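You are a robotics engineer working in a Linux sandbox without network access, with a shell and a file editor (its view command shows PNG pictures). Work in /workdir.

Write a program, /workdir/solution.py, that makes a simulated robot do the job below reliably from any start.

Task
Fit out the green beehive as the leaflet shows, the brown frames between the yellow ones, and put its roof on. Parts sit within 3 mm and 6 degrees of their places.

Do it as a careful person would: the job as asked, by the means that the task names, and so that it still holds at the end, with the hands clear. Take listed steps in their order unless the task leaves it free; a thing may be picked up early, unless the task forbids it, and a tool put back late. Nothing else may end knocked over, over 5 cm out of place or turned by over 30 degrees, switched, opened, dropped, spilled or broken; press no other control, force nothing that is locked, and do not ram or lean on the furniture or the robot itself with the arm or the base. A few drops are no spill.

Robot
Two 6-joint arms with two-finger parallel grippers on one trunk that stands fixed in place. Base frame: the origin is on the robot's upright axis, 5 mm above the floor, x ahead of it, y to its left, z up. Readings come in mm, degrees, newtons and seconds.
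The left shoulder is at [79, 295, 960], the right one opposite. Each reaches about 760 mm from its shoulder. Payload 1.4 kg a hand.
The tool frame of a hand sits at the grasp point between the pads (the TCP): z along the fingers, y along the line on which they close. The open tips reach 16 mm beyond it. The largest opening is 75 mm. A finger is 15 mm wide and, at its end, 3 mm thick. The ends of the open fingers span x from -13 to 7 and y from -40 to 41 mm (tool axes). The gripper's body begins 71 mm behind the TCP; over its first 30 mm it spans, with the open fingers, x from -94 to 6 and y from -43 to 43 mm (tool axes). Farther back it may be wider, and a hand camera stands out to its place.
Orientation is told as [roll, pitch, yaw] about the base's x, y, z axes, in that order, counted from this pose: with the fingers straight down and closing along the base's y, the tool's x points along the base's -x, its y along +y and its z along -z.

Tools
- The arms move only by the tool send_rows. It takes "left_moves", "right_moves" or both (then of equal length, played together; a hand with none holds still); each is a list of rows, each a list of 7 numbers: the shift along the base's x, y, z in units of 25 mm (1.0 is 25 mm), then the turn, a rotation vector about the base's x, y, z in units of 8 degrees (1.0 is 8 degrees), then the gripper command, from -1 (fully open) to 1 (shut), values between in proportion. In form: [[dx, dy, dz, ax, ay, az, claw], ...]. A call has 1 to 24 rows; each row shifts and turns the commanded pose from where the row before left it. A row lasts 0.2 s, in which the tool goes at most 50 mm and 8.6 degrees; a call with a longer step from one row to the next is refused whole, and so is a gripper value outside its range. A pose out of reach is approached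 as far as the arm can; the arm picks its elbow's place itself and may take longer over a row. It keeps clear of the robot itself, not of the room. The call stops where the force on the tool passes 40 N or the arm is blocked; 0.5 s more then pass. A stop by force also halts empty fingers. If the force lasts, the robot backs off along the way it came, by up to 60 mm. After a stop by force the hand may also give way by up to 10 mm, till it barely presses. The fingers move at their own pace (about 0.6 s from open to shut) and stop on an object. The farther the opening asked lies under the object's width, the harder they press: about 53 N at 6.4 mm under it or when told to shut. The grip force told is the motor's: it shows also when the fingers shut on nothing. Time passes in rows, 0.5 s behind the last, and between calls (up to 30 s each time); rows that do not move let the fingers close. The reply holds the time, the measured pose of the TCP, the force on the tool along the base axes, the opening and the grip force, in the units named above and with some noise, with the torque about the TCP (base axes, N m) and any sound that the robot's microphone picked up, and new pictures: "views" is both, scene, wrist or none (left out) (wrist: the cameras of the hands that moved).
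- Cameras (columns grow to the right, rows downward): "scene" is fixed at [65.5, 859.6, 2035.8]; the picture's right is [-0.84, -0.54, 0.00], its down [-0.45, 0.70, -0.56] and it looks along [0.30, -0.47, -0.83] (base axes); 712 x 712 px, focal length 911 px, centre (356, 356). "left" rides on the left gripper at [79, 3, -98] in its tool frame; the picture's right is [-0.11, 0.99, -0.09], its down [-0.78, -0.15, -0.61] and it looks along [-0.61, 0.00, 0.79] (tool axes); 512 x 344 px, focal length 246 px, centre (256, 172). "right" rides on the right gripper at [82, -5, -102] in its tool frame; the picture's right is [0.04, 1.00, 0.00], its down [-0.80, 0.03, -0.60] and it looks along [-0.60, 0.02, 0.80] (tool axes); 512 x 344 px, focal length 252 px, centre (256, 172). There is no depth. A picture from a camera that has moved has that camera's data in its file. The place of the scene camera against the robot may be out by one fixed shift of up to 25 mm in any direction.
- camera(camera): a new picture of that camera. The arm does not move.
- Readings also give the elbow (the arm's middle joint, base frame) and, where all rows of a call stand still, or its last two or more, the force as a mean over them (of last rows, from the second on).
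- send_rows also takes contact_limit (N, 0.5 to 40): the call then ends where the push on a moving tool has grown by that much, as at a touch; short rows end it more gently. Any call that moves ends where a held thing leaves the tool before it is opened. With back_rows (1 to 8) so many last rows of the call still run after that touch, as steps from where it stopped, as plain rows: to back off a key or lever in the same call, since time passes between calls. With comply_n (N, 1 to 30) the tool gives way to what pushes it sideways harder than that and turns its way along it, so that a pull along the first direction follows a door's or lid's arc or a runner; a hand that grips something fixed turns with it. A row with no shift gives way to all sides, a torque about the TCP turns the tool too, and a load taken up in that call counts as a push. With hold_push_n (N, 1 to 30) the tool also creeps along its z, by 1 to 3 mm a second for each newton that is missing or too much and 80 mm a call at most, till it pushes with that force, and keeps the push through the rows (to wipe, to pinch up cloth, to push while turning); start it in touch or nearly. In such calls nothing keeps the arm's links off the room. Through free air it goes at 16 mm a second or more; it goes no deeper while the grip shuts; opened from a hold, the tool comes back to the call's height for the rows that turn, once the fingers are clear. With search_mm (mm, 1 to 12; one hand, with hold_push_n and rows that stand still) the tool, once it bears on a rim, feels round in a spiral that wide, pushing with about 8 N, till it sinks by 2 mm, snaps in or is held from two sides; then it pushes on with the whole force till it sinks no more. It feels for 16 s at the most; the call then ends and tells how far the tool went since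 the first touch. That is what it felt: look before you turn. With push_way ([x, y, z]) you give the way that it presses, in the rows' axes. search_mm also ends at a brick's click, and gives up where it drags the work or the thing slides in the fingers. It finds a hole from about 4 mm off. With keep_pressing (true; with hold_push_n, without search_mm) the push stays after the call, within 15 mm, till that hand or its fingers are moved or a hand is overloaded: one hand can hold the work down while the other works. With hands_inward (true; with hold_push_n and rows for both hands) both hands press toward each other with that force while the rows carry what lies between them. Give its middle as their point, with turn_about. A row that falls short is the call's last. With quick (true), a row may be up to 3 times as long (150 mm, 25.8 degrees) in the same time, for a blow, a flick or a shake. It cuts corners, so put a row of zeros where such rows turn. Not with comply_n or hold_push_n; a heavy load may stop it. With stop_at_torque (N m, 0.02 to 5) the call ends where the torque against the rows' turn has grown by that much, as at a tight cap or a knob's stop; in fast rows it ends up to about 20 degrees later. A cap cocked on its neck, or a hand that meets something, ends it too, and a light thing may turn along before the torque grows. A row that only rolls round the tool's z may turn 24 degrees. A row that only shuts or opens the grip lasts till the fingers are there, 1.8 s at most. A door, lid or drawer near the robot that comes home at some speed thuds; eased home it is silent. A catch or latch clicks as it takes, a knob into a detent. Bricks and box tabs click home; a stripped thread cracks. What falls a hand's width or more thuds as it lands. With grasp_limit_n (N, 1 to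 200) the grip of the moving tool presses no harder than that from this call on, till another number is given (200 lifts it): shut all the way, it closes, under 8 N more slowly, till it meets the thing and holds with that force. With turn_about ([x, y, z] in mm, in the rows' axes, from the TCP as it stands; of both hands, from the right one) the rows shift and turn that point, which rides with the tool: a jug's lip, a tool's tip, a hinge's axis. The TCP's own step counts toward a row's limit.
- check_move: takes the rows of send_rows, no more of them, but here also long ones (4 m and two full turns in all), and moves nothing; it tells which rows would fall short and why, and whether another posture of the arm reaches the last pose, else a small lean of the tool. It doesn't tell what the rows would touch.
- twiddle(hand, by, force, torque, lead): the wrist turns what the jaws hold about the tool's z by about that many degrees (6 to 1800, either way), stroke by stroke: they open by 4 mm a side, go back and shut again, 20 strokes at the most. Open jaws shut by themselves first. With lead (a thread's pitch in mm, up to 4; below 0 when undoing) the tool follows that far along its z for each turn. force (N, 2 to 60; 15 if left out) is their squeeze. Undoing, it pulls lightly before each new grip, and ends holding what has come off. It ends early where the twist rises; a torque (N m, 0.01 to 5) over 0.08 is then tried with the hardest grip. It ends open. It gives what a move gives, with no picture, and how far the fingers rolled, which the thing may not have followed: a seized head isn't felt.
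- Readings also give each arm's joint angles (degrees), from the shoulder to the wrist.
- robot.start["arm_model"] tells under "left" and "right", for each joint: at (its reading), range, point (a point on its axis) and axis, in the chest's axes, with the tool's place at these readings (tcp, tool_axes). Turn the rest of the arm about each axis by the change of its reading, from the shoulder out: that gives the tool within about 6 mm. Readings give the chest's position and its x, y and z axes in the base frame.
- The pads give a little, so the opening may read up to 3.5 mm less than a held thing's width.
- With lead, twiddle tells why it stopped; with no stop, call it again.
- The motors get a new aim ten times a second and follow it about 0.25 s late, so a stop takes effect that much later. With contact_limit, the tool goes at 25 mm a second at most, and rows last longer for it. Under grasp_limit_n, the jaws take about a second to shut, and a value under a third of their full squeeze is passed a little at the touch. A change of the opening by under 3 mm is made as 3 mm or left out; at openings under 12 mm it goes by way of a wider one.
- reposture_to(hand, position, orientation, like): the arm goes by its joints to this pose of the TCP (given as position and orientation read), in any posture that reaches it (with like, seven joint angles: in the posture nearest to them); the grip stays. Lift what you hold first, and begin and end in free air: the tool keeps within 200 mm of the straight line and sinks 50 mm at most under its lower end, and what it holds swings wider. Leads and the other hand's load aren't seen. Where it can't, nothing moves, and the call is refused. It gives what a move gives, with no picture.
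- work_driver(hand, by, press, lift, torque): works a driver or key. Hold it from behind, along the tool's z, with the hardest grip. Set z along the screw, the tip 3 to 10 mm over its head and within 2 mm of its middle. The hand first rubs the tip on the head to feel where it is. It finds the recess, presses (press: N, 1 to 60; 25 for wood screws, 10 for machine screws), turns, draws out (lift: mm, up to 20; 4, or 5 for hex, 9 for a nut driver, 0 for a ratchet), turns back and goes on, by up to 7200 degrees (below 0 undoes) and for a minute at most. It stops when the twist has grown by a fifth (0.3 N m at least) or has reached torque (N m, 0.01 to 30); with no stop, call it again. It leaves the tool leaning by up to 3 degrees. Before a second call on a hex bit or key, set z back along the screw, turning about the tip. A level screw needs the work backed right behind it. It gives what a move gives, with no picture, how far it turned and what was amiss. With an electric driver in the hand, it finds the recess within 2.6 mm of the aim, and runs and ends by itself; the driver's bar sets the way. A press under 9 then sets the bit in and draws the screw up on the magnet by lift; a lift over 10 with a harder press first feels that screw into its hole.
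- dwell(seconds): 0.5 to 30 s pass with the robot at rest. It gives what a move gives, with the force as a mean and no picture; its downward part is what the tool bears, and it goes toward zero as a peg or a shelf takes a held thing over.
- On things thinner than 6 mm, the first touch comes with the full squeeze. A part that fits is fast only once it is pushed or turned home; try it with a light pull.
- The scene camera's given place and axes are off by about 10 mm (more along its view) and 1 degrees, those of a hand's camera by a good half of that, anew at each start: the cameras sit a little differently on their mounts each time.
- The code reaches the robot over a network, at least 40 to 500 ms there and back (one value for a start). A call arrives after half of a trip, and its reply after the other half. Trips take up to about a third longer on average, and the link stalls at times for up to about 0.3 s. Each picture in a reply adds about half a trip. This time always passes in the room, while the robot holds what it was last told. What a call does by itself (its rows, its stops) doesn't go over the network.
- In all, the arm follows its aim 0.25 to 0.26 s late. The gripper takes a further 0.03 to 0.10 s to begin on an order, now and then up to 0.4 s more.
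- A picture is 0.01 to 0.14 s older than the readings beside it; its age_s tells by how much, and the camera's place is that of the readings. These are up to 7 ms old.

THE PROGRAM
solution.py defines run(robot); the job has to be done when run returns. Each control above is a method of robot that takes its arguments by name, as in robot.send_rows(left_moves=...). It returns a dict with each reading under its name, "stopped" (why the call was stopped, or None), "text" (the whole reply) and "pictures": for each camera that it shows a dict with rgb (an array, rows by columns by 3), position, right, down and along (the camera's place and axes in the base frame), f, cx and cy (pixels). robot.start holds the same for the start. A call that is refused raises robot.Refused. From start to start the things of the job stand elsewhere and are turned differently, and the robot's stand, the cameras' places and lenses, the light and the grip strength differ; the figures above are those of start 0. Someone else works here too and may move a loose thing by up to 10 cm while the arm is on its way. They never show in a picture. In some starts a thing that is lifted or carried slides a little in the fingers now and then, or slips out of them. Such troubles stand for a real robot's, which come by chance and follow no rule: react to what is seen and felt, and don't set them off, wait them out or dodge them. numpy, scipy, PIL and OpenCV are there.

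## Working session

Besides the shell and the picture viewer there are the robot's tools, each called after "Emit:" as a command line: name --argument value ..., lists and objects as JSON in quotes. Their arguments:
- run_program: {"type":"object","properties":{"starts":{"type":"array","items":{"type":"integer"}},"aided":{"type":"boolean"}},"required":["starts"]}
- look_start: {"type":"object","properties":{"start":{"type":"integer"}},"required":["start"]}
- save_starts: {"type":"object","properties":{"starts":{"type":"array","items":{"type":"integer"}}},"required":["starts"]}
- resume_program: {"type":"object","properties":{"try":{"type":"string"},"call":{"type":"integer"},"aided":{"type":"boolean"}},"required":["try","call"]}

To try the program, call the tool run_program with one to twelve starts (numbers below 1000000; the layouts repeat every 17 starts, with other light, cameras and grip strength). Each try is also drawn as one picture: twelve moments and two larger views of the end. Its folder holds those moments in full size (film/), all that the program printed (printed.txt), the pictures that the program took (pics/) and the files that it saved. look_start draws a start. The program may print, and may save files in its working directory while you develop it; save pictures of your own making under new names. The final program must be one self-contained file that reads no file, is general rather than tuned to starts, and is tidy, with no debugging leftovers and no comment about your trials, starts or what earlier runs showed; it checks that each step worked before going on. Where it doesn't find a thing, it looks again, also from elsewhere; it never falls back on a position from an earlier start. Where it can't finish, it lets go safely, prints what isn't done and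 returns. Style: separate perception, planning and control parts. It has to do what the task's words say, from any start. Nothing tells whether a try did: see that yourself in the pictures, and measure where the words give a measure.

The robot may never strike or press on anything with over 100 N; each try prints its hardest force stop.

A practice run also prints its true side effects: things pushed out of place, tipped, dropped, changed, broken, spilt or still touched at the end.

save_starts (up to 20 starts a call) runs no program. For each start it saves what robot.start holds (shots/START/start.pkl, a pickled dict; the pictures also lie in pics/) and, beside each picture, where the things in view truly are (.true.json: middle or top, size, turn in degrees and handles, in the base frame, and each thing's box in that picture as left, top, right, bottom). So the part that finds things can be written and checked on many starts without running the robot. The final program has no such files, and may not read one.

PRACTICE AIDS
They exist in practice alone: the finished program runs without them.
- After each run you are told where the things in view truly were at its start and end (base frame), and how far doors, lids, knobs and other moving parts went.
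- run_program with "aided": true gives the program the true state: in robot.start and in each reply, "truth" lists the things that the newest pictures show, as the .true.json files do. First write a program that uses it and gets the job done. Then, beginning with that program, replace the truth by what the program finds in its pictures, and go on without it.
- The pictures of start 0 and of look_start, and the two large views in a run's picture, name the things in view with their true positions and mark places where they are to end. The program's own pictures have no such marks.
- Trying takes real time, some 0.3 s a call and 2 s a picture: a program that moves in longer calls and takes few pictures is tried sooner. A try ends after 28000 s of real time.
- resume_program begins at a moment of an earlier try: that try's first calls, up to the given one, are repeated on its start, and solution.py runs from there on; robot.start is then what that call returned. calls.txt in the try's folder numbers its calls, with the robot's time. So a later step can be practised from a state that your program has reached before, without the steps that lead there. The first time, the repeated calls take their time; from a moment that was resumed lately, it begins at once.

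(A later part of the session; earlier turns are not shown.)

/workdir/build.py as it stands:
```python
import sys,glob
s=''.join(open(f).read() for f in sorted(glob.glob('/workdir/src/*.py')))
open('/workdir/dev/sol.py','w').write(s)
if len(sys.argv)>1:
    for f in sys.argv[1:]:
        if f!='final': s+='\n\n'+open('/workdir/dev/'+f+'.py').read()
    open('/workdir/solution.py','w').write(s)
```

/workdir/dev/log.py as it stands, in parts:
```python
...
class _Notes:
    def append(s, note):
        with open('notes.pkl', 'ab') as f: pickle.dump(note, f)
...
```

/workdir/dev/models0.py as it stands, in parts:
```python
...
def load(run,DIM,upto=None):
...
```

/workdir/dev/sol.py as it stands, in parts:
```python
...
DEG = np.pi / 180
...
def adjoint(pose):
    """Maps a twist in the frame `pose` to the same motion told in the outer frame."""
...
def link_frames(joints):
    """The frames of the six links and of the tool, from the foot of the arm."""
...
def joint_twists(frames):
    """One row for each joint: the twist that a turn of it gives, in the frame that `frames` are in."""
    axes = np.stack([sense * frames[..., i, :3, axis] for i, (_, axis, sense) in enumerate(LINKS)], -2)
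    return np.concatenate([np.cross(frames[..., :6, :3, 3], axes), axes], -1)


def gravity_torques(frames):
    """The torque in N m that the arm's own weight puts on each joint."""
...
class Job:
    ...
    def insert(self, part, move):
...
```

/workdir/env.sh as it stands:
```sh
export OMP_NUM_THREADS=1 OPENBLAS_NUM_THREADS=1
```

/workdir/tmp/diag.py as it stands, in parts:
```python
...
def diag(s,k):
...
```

```bash
cd /workdir && cat src/e_planning.py
```

```text
# ======================================================================================================
# Planning: room to move
# ======================================================================================================

LINK_BALL_COUNT = sum(len(balls) for balls in LINK_BALLS.values())
UPPER_ARM_COUNT = len(LINK_BALLS[1])
OUTWARD = np.array([[np.cos(angle), np.sin(angle), -0.45] for angle in np.arange(-40, 61, 20) * DEG])


class Room:
    """Tells how near an arm, with what it holds, comes to anything else.

    `poses` overrides where things are (None: nowhere). `load` is the held thing and its pose in the tool.
    In transit the other arm counts too, and the height over the table counts only in part, which keeps
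    the way above things that somebody may have moved.
    """

    FAR = 40.0

    def __init__(self, world, arm, gap, load=None, poses=None, in_transit=False):
        self.arm, self.gap = arm, gap
        poses = {**{thing: thing.pose for thing in world.known()}, **(poses or {})}
        self.things = [(thing, inverse(pose)) for thing, pose in poses.items()
                       if pose is not None and not (load and thing is load[0])]
        self.load = carry(load[1], load[0].skin) if load else None
        self.trunk = carry(world.base.pose, TRUNK + [[-18], [18]])
        self.shoulder = carry(arm.foot.pose, np.outer((-60, -25, 5), Z))
        other = world.other(arm)
        self.other = other.balls(other.posture.joints, other.posture.gap) if in_transit else None
        self.height_share = 0.25 if in_transit else 1
        self.near_edge = world.table[:, 0].min() - 10
        # What stands behind the kit is unknown, so a leaning fence keeps the arm over the kit.
        self.fence = (np.vstack([world.table, (450, 600), (450, -600)]) @ OUTWARD[:, :2].T).max(0) + 70

    def from_things(self, points, radii):
        gaps = np.minimum(points[..., 2] * self.height_share, (self.fence - points @ OUTWARD.T).min(-1))
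        gaps = np.minimum(gaps, outside(np.abs(points - self.trunk.mean(0)) - np.ptp(self.trunk, axis=0) / 2))
        gaps = np.minimum(gaps, self.FAR + radii)
        for thing, back in self.things:
            shape, local = thing.shape, carry(back, points) / thing.scale
            near = (np.abs(local - shape.middle) - (shape.bounds[1] - shape.middle)).max(-1) * thing.scale < gaps
            gaps[near] = np.minimum(gaps[near], shape.distance(local[near]) * thing.scale)
        return gaps - radii

    def clearance(self, joints):
        """The least distance for each row of joint angles; bulky parts count as a little bigger."""
        middles, radii = self.arm.balls(joints, self.gap)
        bulky = radii > 13
        gaps = self.from_things(middles[:, UPPER_ARM_COUNT:], (radii + 4 * bulky)[UPPER_ARM_COUNT:]).min(1)
        hand = bulky & (np.arange(len(radii)) >= LINK_BALL_COUNT) | (np.arange(len(radii)) == LINK_BALL_COUNT)
        spots, sizes = middles[:, hand], radii[hand]
        if self.load is not None:
            load = carry(self.arm.frames(joints)[:, 6], self.load)
            gaps = np.minimum(gaps, self.from_things(load, 0).min(1))
            gaps = np.minimum(gaps, load[..., 0].mean(1) - self.near_edge)
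            spots, sizes = np.concatenate([spots, load[:, ::4]], 1), np.r_[sizes, np.zeros(len(self.load[::4]))]
        own = np.concatenate([middles[:, :UPPER_ARM_COUNT], np.tile(self.shoulder, (len(joints), 1, 1))], 1)
        gaps = np.minimum(gaps, ball_gaps(spots, sizes, own, np.full(own.shape[1], 50)))
        if self.other is not None:
            spots = np.concatenate([spots, middles[:, :LINK_BALL_COUNT]], 1)
            gaps = np.minimum(gaps, ball_gaps(spots, np.r_[sizes, radii[:LINK_BALL_COUNT]], *self.other))
        return gaps


def ball_gaps(middles, radii, other_middles, other_radii):
    squares = (middles ** 2).sum(-1)[..., None] + (other_middles ** 2).sum(-1)[..., None, :] \
        - 2 * middles @ other_middles.swapaxes(-1, -2)
    return (np.sqrt(np.abs(squares)) - radii[:, None] - other_radii).min((-1, -2))


def find_path(room, start, goal, random, margin):
    """Corners of a way through joint space that keeps the margin, except close to its ends; or None."""
    levers = np.array([550, 550, 400, 260, 200, 140])
    at_ends = np.minimum(room.clearance(np.array([start, goal])), margin) - 2

    def free_part(first, last):
        steps = np.linspace(first, last, int(length((last - first) * levers) / 20) + 2)
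        needed = (at_ends + margin ** 2 / 5000 * length((steps[:, None] - [start, goal]) * levers)).min(1)
        return steps[np.logical_and.accumulate(room.clearance(steps) >= np.minimum(needed, margin))]

    def joins(first, last):
        steps = free_part(first, last)
        return len(steps) > 0 and np.allclose(steps[-1], last)

    def nearest(tree, joints):
        return min(tree, key=lambda branch: length((branch[-1] - joints) * levers))

    def shortened(corners):
        last = next((i for i in range(len(corners) - 1, 1, -1) if joins(corners[0], corners[i])), 1)
        return corners if len(corners) == 1 else [corners[0]] + shortened(corners[last:])

    if joins(start, goal):
        return [start, goal]
    trees = [[start]], [[goal]]
    for attempt in range(300):
        spread = min(0.06 + 0.008 * attempt, 0.6)
        target = start + (goal - start) * random.random() + spread * (random.normal(size=6) - (0, 0.7, 0.7, 0, 0, 0))
        target = np.clip(target, JOINT_LOW + 4 * DEG, JOINT_HIGH - 4 * DEG)
        side = attempt % 2
        branch = nearest(trees[side], target)
        steps = free_part(branch[-1], target)
        if len(steps) > 1:
            trees[side].append(branch + [steps[-1]])
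            halves = [trees[side][-1], nearest(trees[1 - side], steps[-1])]
            if joins(steps[-1], halves[1][-1]):
                return shortened(halves[side] + halves[1 - side][::-1])
    return None


def short_of_end(corners, distance):
    """The way as far as where the tool comes within `distance` of its end; only its start if that is near."""
    end = link_frames(corners[-1])[6, :3, 3]
    for index in reversed(range(len(corners) - 1)):
        steps = np.linspace(corners[index], corners[index + 1], 40)
        far = steps[length(link_frames(steps)[:, 6, :3, 3] - end) > distance]
        if len(far):
            return corners[:index + 1] + [far[-1]] * bool(length(far[-1] - far[0]) > 8 * DEG)
    return corners[:1]


# ======================================================================================================
# Planning: the leaflet's steps
# ======================================================================================================

@dataclass
class Gate:
    """A narrow opening that a part enters at `distance` before its place.

    The section that enters lies `depth` behind the part's leading face. It has `play` to either side
    along the two axes across the way. Over an open `porch` it enters higher by so much, and is then lowered.
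    """
    distance: float
    play: tuple
    depth: float = 0.0
    porch: float = 0.0


def ear_gates(depth):
    """A part that hangs by two ears passes the rim of the box, and then two pairs of spacers."""
    return Gate(23.5, (4, 1.3), depth), Gate(6.7, (1.1, 4), depth)


@dataclass(eq=False)
class Seat:
    """Where a part belongs on its host, and the straight way in, which is `depth` long.

    A part that runs in guides may wedge there. It leans from the wall within its play, to give the hand room.
    """
    part: str
    host: str
    place: tuple
    depth: float
    gates: tuple
    way_out: tuple = (0, 0, 1)
    guided: bool = False

    def pose(self, world):
        host = world[self.host]
        return host.pose @ placed(np.multiply(self.place, host.scale)) @ turned(0, 2 * DEG * self.guided)

    def pose_for(self, part, world):
        """The seat's pose at the heading that is nearest to the part's."""
        return max(self.pose(world) @ HANDLING[self.part].turns, key=lambda pose: pose[:3, 0] @ part.pose[:3, 0])

    def holds(self, part, world):
        """Whether the part sits in this seat, well within what the task allows."""
        miss = inverse(self.pose_for(part, world)) @ part.pose
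        middle = part.shape.middle * part.scale
        turn = twist_of(miss)[3:] * (1, 1, HANDLING[self.part].headings < 3)
        return length(carry(miss, middle[None])[0] - middle) < 2.6 and length(turn) < 5 * DEG

    def exit(self, world):
        """From its place to where the part is clear of its host."""
        host = world[self.host]
        return host.pose[:3, :3] @ self.way_out * (self.depth * host.scale + 18)


SLIDE_GATES = (Gate(38, (0.9, 1.1)),)
FRAME_GATES = (Gate(91.9, (6, 5)), *ear_gates(91.9))
SEATS = [
    Seat('landing board', 'hive', (ENTRANCE_X, FRONT - 26, 7.4), 32.3, (Gate(32.3, (0.8, 3), porch=2.7),), (0, -1, 0),
         guided=True),
    Seat('entrance slide', 'hive', (ENTRANCE_X, FRONT - 2.4, 21.2), 38, SLIDE_GATES, guided=True),
    Seat('vent slide', 'hive', (VENT_X, FRONT - 2.4, 21.2), 38, SLIDE_GATES, guided=True),
    Seat('feeder', 'hive', (79.3, 0, 49), 93.5, (Gate(86, (4, 6)), Gate(70, (4, 3.8)), *ear_gates(70))),
    Seat('float', 'feeder', (0, 0, 2.4), 91, (Gate(81.3, (2.1, 2.5)),)),
    Seat('excluder', 'hive', (40.3, 0, 15.7), 127, (Gate(103.3, (5, 1.5)), *ear_gates(103.3))),
    Seat('brood frame', 'hive', (-21.9, 0, 27.1), 115.4, FRAME_GATES),
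    Seat('brood frame', 'hive', (-56, 0, 27.1), 115.4, FRAME_GATES),
    Seat('honey frame', 'hive', (12.2, 0, 27.1), 115.4, FRAME_GATES),
    Seat('honey frame', 'hive', (-90, 0, 27.1), 115.4, FRAME_GATES),
    Seat('crown board', 'hive', (0, 0, 134.9), 7.6, (Gate(7.6, (1.3, 1.1)),)),
    Seat('feed bung', 'crown board', FEED_HOLE + (-0.9,), 8.4, (Gate(8.4, (0.85, 0.85)),)),
    Seat('cell plug', 'crown board', CELL_HOLE + (-0.9,), 8.4, (Gate(8.4, (0.8, 0.8)),)),
    Seat('roof', 'hive', (0, 0, 130), 36, (Gate(12.5, (2.4, 2.4)),)),
]


# ======================================================================================================
# Planning: grasps and regrasps
# ======================================================================================================

@dataclass
class Pinch:
    """A place at which the pads can hold a part, the line on which they close, and the width there."""
    point: tuple
    across: np.ndarray
    width: float
    cost: float = 0.0


@dataclass
class Handling:
    """How a part can be held, at how many headings it is alike, its newtons, and whether it stands safely."""
    pinches: list
    headings: int
    weight: float
    stands: bool = True

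    @property
    def turns(self):
        return turned(2, np.arange(self.headings) * 2 * np.pi / self.headings)


def bar_pinches(top, width):
    return [Pinch((0, y, top - 4.5), X, width, abs(y) / 25) for y in (0, -22, 22, -45, 45)] \
        + [Pinch((0, y, top - 6.8), Z, 13.6, 6) for y in (-58, 58)]


SLIDE_PINCHES = [Pinch((0, -14, 52), X, 13.4), Pinch((0, 0, 51), X, 40, 1.5), Pinch((0, 0, 12), X, 40, 1.5),
                 Pinch((0, 0, 9), Y, 4.1, 0.5), Pinch((0, -10, 53), Y, 23.9, 0.5)]
HANDLING = {
    'landing board': Handling([Pinch((0, -21, 17.5), X, 29.2), Pinch((0, -21.2, 16), Y, 9.6)], 1, 0.2),
    'entrance slide': Handling(SLIDE_PINCHES, 1, 0.15, stands=False),
    'vent slide': Handling(SLIDE_PINCHES, 1, 0.15, stands=False),
    'feeder': Handling([Pinch((22.2, y, 72), X, 2, abs(y) / 30) for y in (-15, 0, 15)], 2, 0.5),
    'float': Handling([Pinch((0, 0, 67), turned(2, angle * DEG)[:3, 0], 11.8) for angle in range(0, 180, 15)], 2, 0.15),
    'excluder': Handling(bar_pinches(116.8, 12), 2, 0.4, stands=False),
    'brood frame': Handling(bar_pinches(105.7, 17.8), 2, 0.5, stands=False),
    'honey frame': Handling(bar_pinches(105.7, 17.8), 2, 0.5, stands=False),
    'crown board': Handling([Pinch((0, 0, 19.5), X, 43.5), Pinch((0, 0, 19.5), Y, 15.3)], 1, 1),
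    'feed bung': Handling([Pinch((0, 0, 19), X, 39.3)], 24, 0.15),
    'cell plug': Handling([Pinch((0, 0, 19), X, 30.5)], 24, 0.1),
    'roof': Handling([Pinch((x, 0, 52.5), Y, 16, x / 10) for x in (0, 15)], 2, 2),
}


@dataclass
class Grip:
    """A hand at a part: the tool's pose in the part's frame, and the width between the pads."""
    arm: ArmModel
    tool: np.ndarray
    width: float
    cost: float = 0.0

    def balls(self):
        """The open hand in the part's frame, with room to spare."""
        balls = gripper_balls(self.width + 12, self.arm.camera_mount[:3, 3])
        return carry(self.tool, balls[:, :3]), 1.4 * balls[:, 3]


@dataclass
class Move:
    """Take the part with `grip` and bring it to `pose`: into its seat, onto the table, or to the taker."""
    part: Thing
    grip: Grip
    pose: np.ndarray
    cost: float
    seat: Seat = None
    taker: Grip = None


def all_grips(arm, part):
    grips = []
    for pinch in HANDLING[part.name].pinches:
        for across in (pinch.across, -pinch.across):
            down = -Z if abs(across[2]) < 0.5 else Y
            upright = placed(np.multiply(pinch.point, part.scale), np.c_[np.cross(across, down), across, down])
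            grips += [Grip(arm, tool, pinch.width * part.scale, pinch.cost)
                      for tool in upright @ turned(1, np.arange(-180, 180, 4) * DEG) @ placed(-PAD_MIDDLE)]
    balls = {width: gripper_balls(width + 6, arm.camera_mount[:3, 3]) for width in {grip.width for grip in grips}}
    return [grip for grip in grips if (part.shape.distance(carry(grip.tool, balls[grip.width][:, :3]) / part.scale)
                                       * part.scale > balls[grip.width][:, 3]).all()]


def backed_off(tools, distance=45, rising=1.0):
    """Where open fingers are after they have left a part backward and upward, along their pads."""
    up = Z - tools[..., :3, 1] * tools[..., 2:3, 1]
    return placed(distance * unit(rising * up - 0.8 * tools[..., :3, 2])) @ tools


def posture_cost(joints):
    room = joint_room(joints) / DEG
    return np.where(room > 3, np.maximum(0, 16 - room) ** 2 / 50, np.inf)


def cost_of(option):
    return option.cost


def varied(grips, spacing, count):
    """The cheapest grips of each arm, without those that are much like a cheaper one."""
    chosen = {grip.arm: [] for grip in grips}
    for grip in sorted(grips, key=cost_of):
        if len(chosen[grip.arm]) < count and all(np.abs((other.tool - grip.tool) / (1, 1, 1, 50)).max() > spacing
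                                                 for other in chosen[grip.arm]):
            chosen[grip.arm].append(grip)
    return sum(chosen.values(), [])


class Planner:
    """Chooses the hand and the grip for a part, and a regrasp where no one grip will do."""

    REGRASP_COST = 5.0
    SET_DOWN = 30 * Z

    def __init__(self, world):
        self.world = world
        self.random = np.random.default_rng(0)

    def next_move(self, parts, seat):
        """The best Move toward the seat for one of the parts, or None."""
        givers = {part: self._givers(part) for part in parts}
        moves = [move for part in parts for move in self._into_seat(givers[part], part, seat)]
        if min(map(cost_of, moves), default=np.inf) > self.REGRASP_COST + 4:
            part = min(parts, key=lambda part: min(map(cost_of, givers[part]), default=np.inf))
            grips = [grip for arm in self.world.arms.values() for grip in all_grips(arm, part)]
            givers, last = varied(givers[part], 0.15, 40), self._into_seat(grips, part, seat)
            moves += self._regrasps(part, givers, last)
            moves = moves or self._regrasps(part, givers, self._regrasps(part, varied(grips, 0.4, 90), last))
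        return min(moves, key=cost_of, default=None)

    def lift(self, part):
        """The way that frees a part from what it rests in."""
        for seat in SEATS:
            if seat.part == part.name and part.parent is self.world[seat.host]:
                return seat.exit(self.world)
        low = carry(part.pose, part.skin)[:, 2].min()
        tops = [carry(host.pose, host.corners)[:, 2].max() for host in part.stack[1:]]
        return Z * max(max(tops, default=0) - low + 16, 40)

    def opening(self, grip, part):
        """The gap at which the fingers have the most room, beside the part and beside its neighbours."""
        joints = grip.arm.joints_for(np.array([backed_off(part.pose @ grip.tool, way) for way in (0, 12, 30)]))
        gaps = np.minimum(grip.width + np.array([5, 8, 12, 16, 22]), FULL_GAP)
        return max(gaps, key=lambda gap: min((gap - grip.width) / 2, 1 + np.nanmin(
            Room(self.world, grip.arm, gap, poses={part: None}).clearance(joints), initial=Room.FAR)))

    def viewpoints(self, arm, spot, count=3):
        """High postures from which the arm's camera sees the spot, each from another side."""
        load = self.world.held_by(arm)
        room = Room(self.world, arm, arm.posture.gap, load and (load, load.local_pose), in_transit=True)
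        eyes = spot + self.random.normal(size=(1500, 3)) * (130, 130, 30) + (-60, 0, 0)
        eyes[:, 2] += 370 - spot[2]
        along = unit(spot - eyes)
        right = unit(np.cross(along, self.random.normal(size=eyes.shape) * (0.5, 1, 0) + X))
        cameras = placed(eyes, np.stack([-right, np.cross(right, along), along], -1)) @ turned(0, -16 * DEG)
        joints = arm.joints_for(cameras @ inverse(arm.camera_mount))
        good = joint_room(joints) > 5 * DEG
        good[good] = room.clearance(joints[good]) > 35
        scene = [(thing, thing.pose) for thing in self.world.known() if thing is not load]
        depths, chosen = cast_rays(spot + 20 * Z, -along, scene)[0], []
        worth = good * along[:, 2] ** 2 * np.where(depths > 1e3, 1, 0.3)
        while len(chosen) < count and worth.max() > 0:
            chosen.append(joints[worth.argmax()])
            worth *= np.minimum(length(along - along[worth.argmax()]) / 0.8, 1)
        return chosen

    def _rate(self, grips, part, pose, way_out):
        """For each grip: the cost of moving the part between `pose` and `way_out`, and its best heading."""
        turns = HANDLING[part.name].turns
        tools = pose @ turns[:, None] @ np.array([grip.tool for grip in grips])
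        costs = np.full(tools.shape[:2], np.inf)
        for arm, width in {(grip.arm, grip.width) for grip in grips}:
            some = np.array([grip.arm is arm and grip.width == width for grip in grips])
            costs[:, some] = self._rate_tools(arm, width, tools[:, some].reshape(-1, 4, 4), part,
                                              way_out).reshape(len(turns), -1)
        return [(grip, grip.cost + cost, turn) for grip, cost, turn in zip(grips, costs.min(0), turns[costs.argmin(0)])
                if np.isfinite(cost)]

    def _rate_tools(self, arm, width, tools, part, way_out):
        shares = np.linspace(0, 1, 2 + int(length(way_out) / 45))
        joints = arm.joints_for(np.concatenate([placed(shares[:, None, None] * way_out) @ tools, [backed_off(tools)]]))
        costs = posture_cost(joints).max(0)
        some = np.isfinite(costs)
        if some.any():
            room = Room(self.world, arm, width + 3, poses={part: None})
            gaps = room.clearance(joints[:, some].reshape(-1, 6)).reshape(len(joints), -1)
            costs[some] += np.where(gaps.min(0) > -0.3, np.maximum(0, 6 - gaps.min(0)) ** 2 / 8, np.inf) \
                + np.maximum(0, 15 - gaps[-2:].min(0)) / 8
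        looking_down = -(tools @ arm.camera_mount)[:, 2, 2]
        return costs + 2 * (0.8 - np.minimum(looking_down, 0.8)) ** 2

    def _givers(self, part):
        """The grips with which the part can be taken from where it is."""
        if isinstance(part.parent, ArmModel):
            return [Grip(part.parent, inverse(part.local_pose), part.parent.posture.gap + 1)]
        grips = [grip for arm in self.world.arms.values() for grip in all_grips(arm, part)]
        return [replace(grip, tool=turn @ grip.tool, cost=cost)
                for grip, cost, turn in self._rate(grips, part, part.pose, self.lift(part))]

    def _into_seat(self, grips, part, seat):
        pose = seat.pose(self.world)
        return [Move(part, grip, pose @ turn, cost, seat)
                for grip, cost, turn in grips and self._rate(grips, part, pose, seat.exit(self.world))]

    def _regrasps(self, part, givers, next_moves):
        """Moves of the givers after which one of the next moves can begin."""
        handling, moves = HANDLING[part.name], []
        takers = varied([replace(move.grip, cost=move.cost) for move in next_moves], 0.15, 3 + 36 // handling.headings)
        takers = [replace(grip, tool=turn @ grip.tool) for grip in takers for turn in handling.turns]
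        if givers and takers:
            moves = self._by_table(part, givers, takers) if handling.stands else []
            moves = moves or [move for arm in self.world.arms.values() for move in self._by_hand(
                part, [grip for grip in givers if grip.arm is arm], [grip for grip in takers if grip.arm is not arm])]
        return moves

    @staticmethod
    def _reach(grips, poses):
        """The cost of the arm's posture for each pose of a part (rows) and each grip (columns)."""
        return np.transpose([grip.cost + posture_cost(grip.arm.joints_for(poses @ grip.tool)) for grip in grips])

    def free_places(self, part):
        """Upright poses on the table that are clear of everything else, and how cramped each is."""
        world = self.world
        spots = grid(*(np.arange(low, high, 30) for low, high in WORK_AREA.T), [0])
        poses = placed(spots)[:, None] @ turned(2, np.arange(0, 360, 20) * DEG)
        poses = self.random.permutation(poses.reshape(-1, 4, 4))
        outline = grid(*np.linspace(*part.shape.bounds[:, :2], 7).T, [3]) * part.scale
        sides = unit(np.roll(world.table, -1, 0) - world.table) @ [[0, -1], [1, 0]]
        overhang = (carry(poses, part.corners)[..., :2] @ sides.T - (world.table * sides).sum(1)).max((1, 2))
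        poses, overhang = poses[overhang < 0.3 * part.shape.radius], overhang[overhang < 0.3 * part.shape.radius]
        gaps = np.full(len(poses), 60.0)
        for thing in set(world.known()) - {part}:
            local = carry(inverse(thing.middle_pose) @ poses, outline)
            gaps = np.minimum(gaps, outside(np.abs(local) - np.ptp(thing.corners, axis=0) / 2).min(1))
        return poses[gaps > 18][:2500], ((60 - gaps) / 30 + np.maximum(overhang, 0) / 20)[gaps > 18][:2500]

    def _by_table(self, part, givers, takers):
        """Regrasps for which the part is set down."""
        poses, cramped = self.free_places(part)
        rough, moves = cramped + sum(self._reach(grips, poses).min(1) for grips in (givers, takers)), []
        for tried, i in enumerate(np.argsort(rough)[:min(60, np.isfinite(rough).sum())]):
            taking = [cost for _, cost, _ in self._rate(takers, part, poses[i], self.SET_DOWN)]
            moves += [Move(part, grip, poses[i] @ turn, cost + min(taking) + cramped[i] + self.REGRASP_COST)
                      for grip, cost, turn in taking and self._rate(givers, part, poses[i], self.SET_DOWN)]
            if moves and tried > 8:
                break
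        return moves

    def _by_hand(self, part, givers, takers):
        """Hand-overs in the free air between the arms."""
        if not givers or not takers:
            return []
        draws = self.random.normal(size=(1500, 6)) * (35, 50, 45, 0.7, 0.7, 0) + (375, 0, 230, 0, 0, 0)
        poses = moved(draws) @ turned(2, self.random.uniform(0, 2 * np.pi, len(draws))) @ placed(-part.shape.middle)
        taking, moves = self._reach(takers, poses) + (length(draws[:, 3:]) + (draws[:, 2] - 200) / 80)[:, None], []
        hands = [taker.balls() for taker in takers]
        for giver, giving in zip(givers, self._reach(givers, poses).T):
            apart = np.array([ball_gaps(*giver.balls(), *hand) for hand in hands])
            costs = giving[:, None] + taking + np.where(apart > 2, np.maximum(0, 15 - apart) / 3, np.inf)
            for i in np.argsort(costs.min(1))[:5]:
                taker = takers[costs[i].argmin()]
                if np.isfinite(costs[i].min()) and self._can_meet(part, poses[i], (giver, taker)):
                    moves.append(Move(part, giver, poses[i], costs[i].min() + self.REGRASP_COST, taker=taker))
                    break
        return moves

    def _can_meet(self, part, pose, grips):
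        arms = []
        for grip in grips:
            joints = grip.arm.joints_for(np.array([backed_off(pose @ grip.tool, way, 0) for way in (0, 70)]))
            room = Room(self.world, grip.arm, grip.width + 12, (part, inverse(grip.tool)))
            if joint_room(joints).min() < 5 * DEG or room.clearance(joints).min() < 25:
                return False
            arms.append(grip.arm.balls(joints[0], grip.width + 12))
        return all(ball_gaps(middles[:LINK_BALL_COUNT], radii[:LINK_BALL_COUNT], *other) > 25
                   for (middles, radii), other in (arms, arms[::-1]))
```

```bash
cd /workdir && cat tmp/fr.py; cat dev/st.py; cat dev/tr.py; cat dev/log.py; ls runs | tail -30; nproc; free -g
```

```text
import sys,glob,pickle; sys.path.insert(0,'/workdir/dev')
from tworld import *
out=[]
for d in sorted(glob.glob('/workdir/runs/'+sys.argv[1])):
    L=pickle.load(open(d+'/log.pkl','rb')); calls=L['calls']; r0=calls[0][2]
    cmd={h:read_tool(r0,h) for h in SIDES}; q={h:read_joints(r0,h) for h in SIDES}; nud={e[0] for e in L['events'] if e[1]=='nudge'}
    for i,(n,kw,r) in enumerate(calls):
        if not isinstance(r,dict): continue
        if n=='reposture_to': cmd[kw['hand']]=read_tool({kw['hand']+'_position':np.array(kw['position']),kw['hand']+'_orientation':kw['orientation']},kw['hand']); q[kw['hand']]=read_joints(r,kw['hand'])
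        if n!='send_rows': continue
        for h in SIDES:
            if h+'_moves' in kw:
                cs=[cmd[h].copy()]
                for row in kw[h+'_moves']:
                    c=cs[-1].copy(); c[:3,3]+=np.array(row[:3])*25; c[:3,:3]=Rotation.from_rotvec(np.array(row[3:6])*8*DEG).as_matrix()@c[:3,:3]; cs.append(c)
                cmd[h]=cs[-1]; q1=read_joints(r,h)
                out.append(dict(run=d.split('/')[-1],i=i,h=h,q0=q[h]/DEG,q1=q1/DEG,c=solve_joints(np.array(cs))/DEG,nudge=i in nud,f=r[h+'_force'],t=r[h+'_torque'],gap=r[h+'_finger_gap'])); q[h]=q1
pickle.dump(out,open('/workdir/tmp/fr.pkl','wb')); print(len(out))
import sys,zlib,functools; sys.path.insert(0,'/workdir/dev')
from rp import *
@functools.cache
def load_run(run):
    d=glob.glob(f'/workdir/runs/{run}')[0]; L=pickle.load(open(d+'/log.pkl','rb')); notes={}
    files={c:sorted(glob.glob(f'{d}/pics/*_{c}.png'),key=lambda f:int(f.split('/')[-1].split('_')[0])) for c in('left','right','scene')}
    for _,_,r in L['calls']:
        if isinstance(r,dict):
            for c,p in r['pictures'].items(): p['file']=files[c].pop(0) if files[c] else None
    with open(d+'/notes.pkl','rb') as f:
        while True:
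            try: n=pickle.load(f)
            except EOFError: break
            notes[n[0]]=n
    return d,L['calls'],notes,L['events']
def world_from(st):
    W=World(); n=len(st['mean']); W.belief.mean=st['mean'].copy(); c=np.zeros((n,n)); c[np.triu_indices(n)]=st['cov']; W.belief.cov=c+c.T-np.diag(np.diag(c))
    for t,(name,p,a,m) in zip(W.things,st['things']): t.name,t.anchor,t.misses=name,a,m; t.parent=None if p is None else W.arms[p] if isinstance(p,str) else W.things[p]
    W.table=st['table']; W.scene_camera.anchor=st['scene']; W.scene_camera.parent=W.base
    for h,(j,g,p,m) in st['arms'].items(): W.arms[h].posture=Posture(j,g,p); W.arms[h].camera_mount=m
    return W
def picture_at(W,run,i):
    d,calls,notes,_=load_run(run); c,p=next(iter(with_rgb(d,i,calls[i][2])['pictures'].items()))
    E=Eyes.__new__(Eyes); E.world=W
    return E.develop({**p,'camera':c,'postures':{h:a.posture for h,a in W.arms.items()}})
def state(run,i,after=True):
    d,calls,notes,_=load_run(run); i=max(k for k in notes if k<=i); _,cam,st,mean=notes[i]
    W=world_from(pickle.loads(zlib.decompress(st))); pic=picture_at(W,run,i)
    if after: W.belief.mean=mean.copy()
    return W,pic,calls[i][2].get('truth')
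if __name__=='__main__':
    sc=float(sys.argv[1]); ims=[]
    for a in sys.argv[2:]:
        run,i=a.split(':'); W,pic,_=state(run.replace('_','_start'),int(i)); ims.append(overlay(W,pic,sc,mask=False))
    tile(ims,max(1,min(len(ims),int(1600/512/sc))),labels=sys.argv[2:])

_U = np.array([1, 1, 1, DEG, DEG, DEG])
_OUT = open('trace.txt', 'w', buffering=1)
def _p(*a): print(*a, file=_OUT)
def _f(v): return '[' + ' '.join(f'{x:.1f}' for x in np.ravel(v)) + ']'
def _miss(part, goal):
    m = placed(part.shape.middle * part.scale); return _f(twist_of(inverse(goal @ m) @ part.pose @ m) / _U)
def _now(): return round(next(c[2]['time'] for c in ROBOT.calls[::-1] if isinstance(c[2], dict) and 'time' in c[2]))
_W0 = _time.time()
def trace(what, *a):
    n = len(ROBOT.calls) - 1; tilt = lambda g: f"{g.arm.hand[0]}{np.degrees(np.arctan2(-g.tool[2,0],-g.tool[2,2])):.0f} w{g.width:.0f} {_f(carry(g.tool, PAD_MIDDLE[None]))}"
    if what == 'nudge': EVENTS.append((n, what, a[0].name, a[1], a[2], a[3], a[0].joints - a[1], a[4]))
    elif a and isinstance(a[0], Insertion):
        o = a[0].offsets(a[1]); t = twist_of(inverse(a[0].seat.pose(a[0].hand.world)) @ a[0].part.pose @ inverse(a[0].goal) @ a[0].seat.pose(a[0].hand.world))[3:] / DEG
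        EVENTS.append((n, what, SEATS.index(a[0].seat), o, t))
        _p(n, '   ', what, _f(o.mean(0)), _f(t), f'max {o[:, 2].max():.1f}', '' if 'lined' in what else LAST[0])
    elif what == 'move': m = a[0]; _p(n, 'MOVE', m and (m.part.name, tilt(m.grip), round(float(m.cost), 1), 'seat' if m.seat else tilt(m.taker) if m.taker else 'table'), 'cpu', round(_time.process_time()), 'sim', _now(), 'wall', round(_time.time() - _W0))
    elif what in ('before grasp', 'lifted'): _p(n, '  ', what, _f(twist_of(inverse(a[1].arm.pose) @ a[0].pose @ a[1].tool) / _U), 'gap', a[1].arm.posture.gap, LAST[0])
    elif what == 'seated': _p(n, '  SEATED', a[0].name, _miss(a[0], a[1].pose_for(a[0], a[2])), LAST[0])
    else: _p(n, what, *a)
    if what in ('move', 'SETBACK'): _dump()
LAST = ['']
_follow = Eyes._follow
def _logged_follow(self, picture, things, needed):
    before = pickle.dumps(state_of(self.world)); s = _follow(self, picture, things, needed)
    NOTES.append((len(ROBOT.calls) - 1, getattr(picture.carrier, 'hand', 'scene'), _zlib.compress(before, 1), self.world.belief.mean.copy()))
    LAST[0] = ' '.join(f'{t.name[:5]}:{u.share:.2f}/{u.expected:.0f}' for t, u in s.items() if t in needed or u.under(.5))
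    return s
Eyes._follow = _logged_follow
def state_of(W):
    ref = lambda p: None if p is None else p.hand if isinstance(p, ArmModel) else W.things.index(p)
    return dict(mean=W.belief.mean, cov=W.belief.cov[np.triu_indices(len(W.belief.mean))], things=[(t.name, ref(t.parent), t.anchor, t.misses) for t in W.things], table=W.table, scene=W.scene_camera.anchor,
                arms={h: (a.posture.joints, a.posture.gap, a.posture.play, a.camera_mount) for h, a in W.arms.items()})
import pickle, time as _time, traceback, zlib as _zlib
class _Logged:
    def __init__(s, robot):
        s.robot, s.start, s.Refused, s.calls = robot, robot.start, robot.Refused, [('start', {}, s.slim(robot.start))]
    @staticmethod
    def slim(r):
        r = dict(r); r['pictures'] = {c: {k: v for k, v in p.items() if k != 'rgb'} for c, p in (r.get('pictures') or {}).items()}; r['wall'] = _time.time(); return r
    def __getattr__(s, name):
        def call(**kw):
            try: r = getattr(s.robot, name)(**kw)
            except s.Refused as e:
                s.calls.append((name, kw, str(e))); print('REFUSED', name, e); raise
            s.calls.append((name, kw, s.slim(r)))
            if r.get('heard') or r.get('stopped'): trace('HEARD/STOPPED', r.get('heard'), r.get('stopped'))
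            if r.get('time', 0) > SIM_LIMIT: raise SystemError('sim limit')
            return r
        return call
class _Notes:
    def append(s, note):
        with open('notes.pkl', 'ab') as f: pickle.dump(note, f)
_run = run
NOTES, EVENTS, SIM_LIMIT = _Notes(), [], 2300
def _dump(): pickle.dump(dict(calls=ROBOT.calls, events=EVENTS), open('log.pkl', 'wb'))
def run(robot):
    global ROBOT
    np.set_printoptions(precision=2, suppress=True, linewidth=170)
    ROBOT = _Logged(robot)
    try: _run(ROBOT)
    except Exception: trace('CRASH', traceback.format_exc()); print(traceback.format_exc()[-300:])
    finally:
        _dump(); print('calls', len(ROBOT.calls), 'cpu', round(_time.process_time()), 'rss', __import__('resource').getrusage(0).ru_maxrss // 1000)
010_start18
010_start19
010_start20
010_start21
010_start22
010_start23
010_start24
010_start25
011_start8
011_start9
012_start0
012_start1
012_start10
012_start2
012_start4
012_start7
012_start8
012_start9
013_start0
013_start1
013_start11
013_start12
013_start13
013_start14
013_start15
013_start2
013_start3
013_start4
013_start7
013_start9
2
               total        used        free      shared  buff/cache   available
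Mem:               3           0           3           0           0           3
Swap:              0           0           0
```

```bash
cd /workdir && . ./env.sh && python build.py >/dev/null && python tmp/fr.py '01[23]_*' && cat > tmp/fr2.py <<'E'
import sys,pickle; sys.path.insert(0,'/workdir/dev')
from sol import *
np.set_printoptions(precision=3,suppress=True,linewidth=170)
D=pickle.load(open('/workdir/tmp/fr.pkl','rb'))
for j in range(6):
    rows=[]
    for d in D:
        c=d['c'][:,j]
        if not np.isfinite(c).all(): continue
        dq=d['q1'][j]-d['q0'][j]
        dc=np.diff(c); 
        if abs(dq)<0.25: continue
        w=np.sign(dq)
        if (dc*w<-0.02).any(): continue   # monotonic only
        if d['gap']<60 and 0: continue
        g=gravity_torques(link_frames(d['q1']*DEG))
        last=np.abs(dc[np.abs(dc)>1e-3][-1]) if (np.abs(dc)>1e-3).any() else 0
        rows.append((d['q1'][j]-c[-1],w,g[j],abs(dq),last,d['gap'],int(d['run'].split('start')[1])+100*int(d['run'][:3]),d['h']=='left'))
    R=np.array(rows); print('joint',j+1,len(R),'g range',np.percentile(R[:,2],[5,50,95]))
    for lo,hi in ((0.25,0.6),(0.6,1.2),(1.2,3),(3,8),(8,200)):
        s=(R[:,3]>=lo)&(R[:,3]<hi)&(np.abs(R[:,0])<3)
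        r=R[s]; A=np.c_[-r[:,1],np.ones(len(r)),-r[:,1]*(np.abs(r[:,2])-np.median(np.abs(R[:,2]))),r[:,2]-np.median(R[:,2])]
        if len(r)<10: continue
        wt=np.ones(len(r))
        for _ in range(10):
            x=np.linalg.lstsq(A*wt[:,None],r[:,0]*wt,rcond=None)[0]; e=r[:,0]-A@x; wt=1/np.sqrt(1+(e/0.3)**2)
        print('   move',lo,hi,'n',len(r),'lag,sag,lag/Nm,sag/Nm',x,'mad sd',round(1.48*np.median(np.abs(e)),3))
E
python tmp/fr2.py
```

```text
5820
joint 1 1635 g range [0. 0. 0.]
   move 0.25 0.6 n 530 lag,sag,lag/Nm,sag/Nm [ 0.26  -0.118  0.     0.   ] mad sd 0.223
   move 0.6 1.2 n 236 lag,sag,lag/Nm,sag/Nm [ 0.296 -0.079  0.     0.   ] mad sd 0.194
   move 1.2 3 n 103 lag,sag,lag/Nm,sag/Nm [0.27  0.004 0.    0.   ] mad sd 0.173
   move 3 8 n 81 lag,sag,lag/Nm,sag/Nm [ 0.243 -0.014  0.     0.   ] mad sd 0.125
   move 8 200 n 685 lag,sag,lag/Nm,sag/Nm [0.268 0.014 0.    0.   ] mad sd 0.139
joint 2 1926 g range [ 5.045 10.708 12.667]
   move 0.25 0.6 n 507 lag,sag,lag/Nm,sag/Nm [0.932 0.191 0.082 0.011] mad sd 0.294
   move 0.6 1.2 n 438 lag,sag,lag/Nm,sag/Nm [1.021 0.163 0.054 0.103] mad sd 0.344
   move 1.2 3 n 286 lag,sag,lag/Nm,sag/Nm [1.012 0.312 0.091 0.066] mad sd 0.293
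   move 3 8 n 260 lag,sag,lag/Nm,sag/Nm [1.051 0.141 0.077 0.001] mad sd 0.23
   move 8 200 n 432 lag,sag,lag/Nm,sag/Nm [0.955 0.157 0.058 0.013] mad sd 0.248
joint 3 2663 g range [4.477 5.381 5.793]
   move 0.25 0.6 n 570 lag,sag,lag/Nm,sag/Nm [0.416 0.531 0.668 0.03 ] mad sd 0.317
   move 0.6 1.2 n 658 lag,sag,lag/Nm,sag/Nm [ 0.252  0.521  0.548 -0.376] mad sd 0.363
   move 1.2 3 n 519 lag,sag,lag/Nm,sag/Nm [ 0.39   0.146 -0.081 -0.035] mad sd 0.459
   move 3 8 n 441 lag,sag,lag/Nm,sag/Nm [0.508 0.159 0.026 0.003] mad sd 0.404
   move 8 200 n 471 lag,sag,lag/Nm,sag/Nm [0.558 0.118 0.03  0.004] mad sd 0.384
joint 4 3098 g range [0.292 0.868 1.17 ]
   move 0.25 0.6 n 715 lag,sag,lag/Nm,sag/Nm [0.009 0.358 0.278 1.472] mad sd 0.495
   move 0.6 1.2 n 738 lag,sag,lag/Nm,sag/Nm [-0.239  0.489 -0.324  3.03 ] mad sd 0.44
   move 1.2 3 n 479 lag,sag,lag/Nm,sag/Nm [0.21  0.133 1.573 2.298] mad sd 0.788
   move 3 8 n 637 lag,sag,lag/Nm,sag/Nm [0.703 0.063 0.256 0.163] mad sd 0.388
   move 8 200 n 518 lag,sag,lag/Nm,sag/Nm [0.518 0.087 0.024 0.262] mad sd 0.416
joint 5 2020 g range [-0.214 -0.075  0.167]
   move 0.25 0.6 n 765 lag,sag,lag/Nm,sag/Nm [ 0.326 -0.109 -0.807  1.234] mad sd 0.324
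   move 0.6 1.2 n 434 lag,sag,lag/Nm,sag/Nm [ 0.387  0.109 -0.848 -0.537] mad sd 0.291
   move 1.2 3 n 253 lag,sag,lag/Nm,sag/Nm [ 0.399  0.062 -1.043 -1.185] mad sd 0.246
   move 3 8 n 239 lag,sag,lag/Nm,sag/Nm [ 0.668  0.09   1.383 -1.237] mad sd 0.16
   move 8 200 n 329 lag,sag,lag/Nm,sag/Nm [ 0.549  0.005 -0.079 -0.019] mad sd 0.198
joint 6 2500 g range [-0.  0.  0.]
   move 0.25 0.6 n 936 lag,sag,lag/Nm,sag/Nm [ 0.314 -0.002 -0.     0.   ] mad sd 0.192
   move 0.6 1.2 n 505 lag,sag,lag/Nm,sag/Nm [ 0.341 -0.039 -0.     0.   ] mad sd 0.248
   move 1.2 3 n 187 lag,sag,lag/Nm,sag/Nm [ 0.356 -0.083  0.     0.   ] mad sd 0.225
   move 3 8 n 205 lag,sag,lag/Nm,sag/Nm [ 0.371 -0.099  0.    -0.   ] mad sd 0.263
   move 8 200 n 667 lag,sag,lag/Nm,sag/Nm [ 0.415 -0.009  0.     0.   ] mad sd 0.196
```

```bash
cd /workdir && . ./env.sh && cat > tmp/fr3.py <<'E'
import sys,pickle; sys.path.insert(0,'/workdir/dev')
from sol import *
import collections
np.set_printoptions(precision=2,suppress=True,linewidth=170)
D=pickle.load(open('/workdir/tmp/fr.pkl','rb'))
G=collections.defaultdict(list)
for d in D: G[d['run'],d['h']].append(d)
for k,ds in G.items():
    if len(ds)<150: continue
    out=[]
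    for j in range(6):
        rows=[]
        for d in ds:
            c=d['c'][:,j]
            if not np.isfinite(c).all(): continue
            dq=d['q1'][j]-d['q0'][j]; dc=np.diff(c); w=np.sign(dq)
            if abs(dq)<2 or (dc*w<-0.02).any(): continue
            rows.append((d['q1'][j]-c[-1],w))
        r=np.array(rows); a,b=r[r[:,1]>0,0],r[r[:,1]<0,0]
        e=np.r_[a-np.median(a),b-np.median(b)]
        out.append(f'{(np.median(b)-np.median(a))/2:.2f},{(np.median(b)+np.median(a))/2:+.2f},{1.48*np.median(np.abs(e)):.2f}')
    print(k[0][1:3],k[0][9:].rjust(2),k[1][0],len(ds),' | '.join(out))
E
python tmp/fr3.py; cat tmp/jc.py
```

```text
12 10 l 436 0.21,+0.01,0.16 | 1.02,+0.19,0.20 | 0.40,-0.11,0.57 | 0.62,+0.26,0.59 | 0.54,+0.06,0.16 | 0.41,+0.05,0.20
12  4 l 424 0.21,-0.09,0.19 | 0.94,-0.03,0.39 | 1.28,+0.76,0.48 | 0.90,-0.73,0.58 | 0.51,+0.49,0.15 | 0.50,-0.65,0.27
12  7 l 752 0.28,+0.06,0.11 | 1.01,+0.25,0.26 | 0.51,+0.28,0.36 | 0.60,+0.01,0.30 | 0.66,-0.01,0.20 | 0.50,-0.13,0.12
12  8 l 368 0.33,+0.08,0.08 | 0.91,+0.15,0.18 | 0.52,+0.11,0.18 | 1.03,+0.49,0.40 | 0.64,-0.08,0.09 | 0.41,-0.08,0.06
12  9 l 555 0.10,-0.05,0.08 | 0.79,+0.01,0.23 | 0.57,+0.14,0.25 | 0.49,+0.07,0.27 | 0.60,-0.00,0.15 | 0.45,-0.09,0.16
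13  0 l 248 0.32,+0.12,0.14 | 0.78,+0.20,0.24 | 0.58,+0.18,0.32 | 0.61,+0.02,0.33 | 0.58,-0.11,0.22 | 0.34,-0.01,0.11
13  0 r 228 0.27,-0.02,0.12 | 0.92,+0.13,0.36 | 0.51,-0.12,0.40 | 0.53,+0.34,0.47 | 0.56,+0.00,0.15 | 0.37,-0.00,0.14
13  1 r 171 0.27,-0.02,0.08 | 0.68,+0.30,0.38 | 0.67,+0.19,0.61 | 0.55,+0.42,0.73 | 0.67,+0.10,0.30 | 0.42,-0.01,0.12
13 12 l 256 0.26,+0.03,0.12 | 1.38,+0.62,0.41 | 0.64,-0.44,0.80 | 0.17,+0.54,0.44 | 0.41,+0.13,0.19 | 0.36,-0.05,0.15
13 14 r 338 0.31,-0.07,0.08 | 0.95,+0.32,0.24 | 0.61,+0.07,0.40 | 0.80,+0.10,0.32 | 0.42,+0.08,0.11 | 0.41,+0.09,0.21
13 15 l 185 0.27,+0.01,0.11 | 0.76,+0.07,0.30 | 0.49,+0.68,0.75 | 0.64,-0.14,0.46 | 0.56,-0.12,0.19 | 0.52,+0.09,0.20
13  2 r 390 0.27,+0.05,0.09 | 0.95,+0.31,0.31 | 0.59,+0.21,0.42 | 0.66,+0.07,0.47 | 0.60,-0.12,0.06 | 0.42,-0.03,0.11
13  7 r 223 0.20,-0.07,0.06 | 0.78,+0.14,0.15 | 0.63,+0.73,0.63 | 0.62,+0.06,0.35 | 0.48,-0.04,0.11 | 0.48,+0.02,0.12
import sys,pickle,numpy as np; np.set_printoptions(precision=2,suppress=True,linewidth=170)
F=pickle.load(open('/workdir/tmp/fr.pkl','rb')); run=sys.argv[1].replace('_','_start')
for f in F:
    if f['run']==run and int(sys.argv[2])<=f['i']<=int(sys.argv[3]): print(f['i'],'n' if f['nudge'] else len(f['c']),'dq',f['q1']-f['q0'],'q-c',f['q1']-f['c'][-1],f['f']); q=f['q1']
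print(q)
```

```bash
cd /workdir && . ./env.sh && cat > tmp/fr4.py <<'E'
import sys,pickle; sys.path.insert(0,'/workdir/dev')
from sol import *
import matplotlib; matplotlib.use('Agg'); import matplotlib.pyplot as P
E
python tmp/fr4.py 2>&1 | tail -1; cat > tmp/fr4.py <<'E'
import sys,pickle; sys.path.insert(0,'/workdir/dev')
from sol import *
np.set_printoptions(precision=2,suppress=True,linewidth=170)
D=[d for d in pickle.load(open('/workdir/tmp/fr.pkl','rb')) if d['run'].startswith('013')]
for j in (1,2,3):
    rows=[]
    for d in D:
        c=d['c'][:,j]
        if not np.isfinite(c).all(): continue
        dq=d['q1'][j]-d['q0'][j]; dc=np.diff(c); w=np.sign(dq)
        if abs(dq)<2 or (dc*w<-0.02).any(): continue
        rows.append((d['q1'][j]-c[-1],w,d['c'][-1,2]))
    R=np.array(rows); print('joint',j+1)
    for lo,hi in((15,30),(30,45),(45,60),(60,75),(75,90),(90,110),(110,170)):
        s=(R[:,2]>=lo)&(R[:,2]<hi); o=[]
        for w in(1,-1):
            r=R[s&(R[:,1]==w),0]; o.append(f'n {len(r):3d} '+str(np.percentile(r,[10,50,90]) if len(r) else ''))
        print('  j3',lo,hi,*o)
E
python tmp/fr4.py
```

```text
ModuleNotFoundError: No module named 'matplotlib'
joint 2
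  j3 15 30 n   1 [0.9 0.9 0.9] n   0 
  j3 30 45 n  19 [-1.19 -0.64  0.2 ] n   9 [0.7  1.15 1.85]
  j3 45 60 n  61 [-1.23 -0.74 -0.19] n  21 [0.92 1.15 1.61]
  j3 60 75 n  56 [-1.03 -0.73 -0.42] n  34 [0.86 1.22 1.83]
  j3 75 90 n  38 [-1.15 -0.73 -0.43] n  46 [0.48 0.98 1.33]
  j3 90 110 n  44 [-1.   -0.63 -0.23] n  76 [0.48 0.78 1.15]
  j3 110 170 n  76 [-0.94 -0.6  -0.28] n  49 [0.48 0.87 1.24]
joint 3
  j3 15 30 n   0  n   1 [-2.83 -2.83 -2.83]
  j3 30 45 n  10 [-0.48  0.29  1.24] n  45 [-0.17  0.81  2.43]
  j3 45 60 n  80 [-0.92  0.11  0.87] n  79 [-0.36  0.53  1.54]
  j3 60 75 n  73 [-1.14 -0.45  0.19] n  72 [0.02 0.56 1.09]
  j3 75 90 n  60 [-0.98 -0.41  0.07] n  35 [0.18 0.66 1.41]
  j3 90 110 n  84 [-0.77 -0.42 -0.07] n  32 [0.24 0.59 1.07]
  j3 110 170 n  63 [-0.8  -0.41 -0.12] n  25 [0.35 0.6  1.2 ]
joint 4
  j3 15 30 n   1 [0.9 0.9 0.9] n   0 
  j3 30 45 n  34 [-1.18 -0.35  0.42] n  15 [0.36 1.   1.84]
  j3 45 60 n  75 [-0.92 -0.33  0.3 ] n 114 [0.02 0.6  1.42]
  j3 60 75 n  36 [-0.93 -0.41  0.16] n 107 [0.1  0.66 1.42]
  j3 75 90 n  46 [-1.14 -0.61 -0.22] n  66 [0.14 0.54 1.03]
  j3 90 110 n  56 [-1.   -0.68 -0.35] n  72 [0.08 0.6  1.23]
  j3 110 170 n  38 [-0.99 -0.55 -0.06] n  98 [0.26 0.66 1.27]
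```

```bash
cd /workdir && . ./env.sh && cat > tmp/fr5.py <<'E'
import sys,pickle; sys.path.insert(0,'/workdir/dev')
from sol import *
import collections
np.set_printoptions(precision=2,suppress=True,linewidth=200)
D=pickle.load(open('/workdir/tmp/fr.pkl','rb'))
G=collections.defaultdict(list)
for d in D: G[d['run'],d['h']].append(d)
def design(ds):
    A,y,J,T=[],[],[],[]
    for d in ds:
        if not np.isfinite(d['c']).all(): continue
        F=link_frames(d['c'][-1]*DEG); tw=joint_twists(F).T; Ji=np.linalg.inv(tw)
        M=Ji@np.c_[np.eye(6)[:,:3],adjoint(F[6])[:,3:]*DEG]/DEG; g=gravity_torques(F)
        for j in range(6):
            c=d['c'][:,j]; dq=d['q1'][j]-d['q0'][j]; dc=np.diff(c); w=np.sign(dq)
            if abs(dq)<1.5 or (dc*w<-0.02).any(): continue
            e=np.eye(6)[j]; A.append(np.r_[-w*e,e,M[j],-w*(abs(g[j])-10)*(j==1)]); y.append(d['q1'][j]-c[-1]); J.append(j); T.append(d['i'])
    return map(np.array,(A,y,J,T))
for k,ds in G.items():
    if len(ds)<150: continue
    A,y,J,T=design(ds); res=[]
    for prior in (np.r_[[1]*6,[1]*6,[1e-6]*6,1],np.r_[[1]*6,[.3]*6,[5]*3,[2]*3,1]):
        wt=np.ones(len(y))
        for _ in range(12):
            x=np.linalg.solve((A.T*wt)@A/.04+np.diag(prior**-2.),(A.T*wt)@y/.04); e=y-A@x; wt=1/(1+(e/0.3)**2)
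        res.append(np.array([1.48*np.median(np.abs(e[J==j])) for j in range(6)]))
    print(k[0][1:3],k[0][9:].rjust(2),k[1][0],res[0],res[1],'off',x[12:],'sag',x[6:12])
E
python tmp/fr5.py
```

```text
12 10 l [0.14 0.2  0.49 0.77 0.19 0.26] [0.19 0.18 0.35 0.58 0.19 0.21] off [-0.67 -1.79  0.34 -0.02  0.1  -0.19  0.05] sag [ 0.17 -0.09  0.61 -0.03 -0.06 -0.34]
12  4 l [0.15 0.33 0.5  0.59 0.14 0.29] [0.12 0.19 0.4  0.46 0.13 0.24] off [-0.92  0.3  -0.99 -0.48  0.66  0.7   0.04] sag [ 0.16 -0.01  0.15  0.01 -0.13  0.07]
12  7 l [0.11 0.17 0.37 0.33 0.19 0.12] [0.12 0.17 0.37 0.32 0.17 0.13] off [ 0.59 -0.53 -0.06  0.03 -0.07 -0.07  0.12] sag [ 0.07  0.07  0.35  0.02  0.04 -0.18]
12  8 l [0.11 0.16 0.18 0.44 0.1  0.11] [0.11 0.2  0.17 0.44 0.1  0.11] off [-0.42 -0.45  0.61 -0.09  0.06  0.13  0.05] sag [ 0.18  0.24  0.25  0.2  -0.02 -0.05]
12  9 l [0.17 0.24 0.24 0.24 0.15 0.17] [0.15 0.23 0.16 0.23 0.15 0.16] off [ 0.18 -0.17 -0.4   0.08  0.03  0.33  0.06] sag [-0.   -0.02  0.17  0.09 -0.06  0.21]
13  0 l [0.16 0.2  0.33 0.33 0.25 0.12] [0.15 0.16 0.32 0.32 0.24 0.1 ] off [ 0.38  0.08 -0.75 -0.01  0.04 -0.13  0.06] sag [ 0.08  0.11  0.14  0.11 -0.09 -0.14]
13  0 r [0.12 0.15 0.38 0.51 0.13 0.12] [0.13 0.16 0.26 0.47 0.12 0.14] off [-0.25 -0.05  0.98  0.06  0.05  0.06  0.09] sag [-0.04  0.32  0.05  0.01  0.07  0.05]
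13  1 r [0.1  0.41 0.66 0.61 0.31 0.15] [0.09 0.35 0.69 0.63 0.31 0.14] off [ 0.94 -0.58 -0.14  0.04 -0.01 -0.11  0.02] sag [ 0.04  0.09  0.34  0.41  0.09 -0.18]
13 12 l [0.1  0.3  0.68 0.51 0.22 0.15] [0.1  0.15 0.57 0.39 0.33 0.18] off [ 0.78  0.66  0.94  0.33 -0.13 -0.16  0.17] sag [-0.21  0.58  0.22  0.08  0.48  0.  ]
13 14 r [0.1  0.26 0.35 0.34 0.14 0.21] [0.11 0.22 0.33 0.32 0.15 0.2 ] off [ 0.28  0.53 -0.65 -0.01 -0.02 -0.1   0.07] sag [-0.13  0.24 -0.02  0.22  0.08  0.06]
13 15 l [0.13 0.24 0.7  0.43 0.23 0.21] [0.19 0.23 0.57 0.45 0.18 0.18] off [-0.54 -0.43  0.48 -0.07 -0.25  0.01  0.06] sag [ 0.08  0.36  0.14  0.27 -0.12 -0.02]
13  2 r [0.09 0.33 0.41 0.56 0.05 0.11] [0.08 0.29 0.41 0.46 0.08 0.1 ] off [ 0.44  1.19 -0.4   0.1  -0.19  0.08  0.1 ] sag [-0.11  0.23  0.19  0.29  0.04  0.22]
13  7 r [0.07 0.16 0.56 0.37 0.13 0.11] [0.13 0.09 0.39 0.46 0.12 0.09] off [-0.52 -0.13 -0.43 -0.02  0.01 -0.37  0.05] sag [-0.03  0.18  0.12  0.33 -0.06 -0.34]
```

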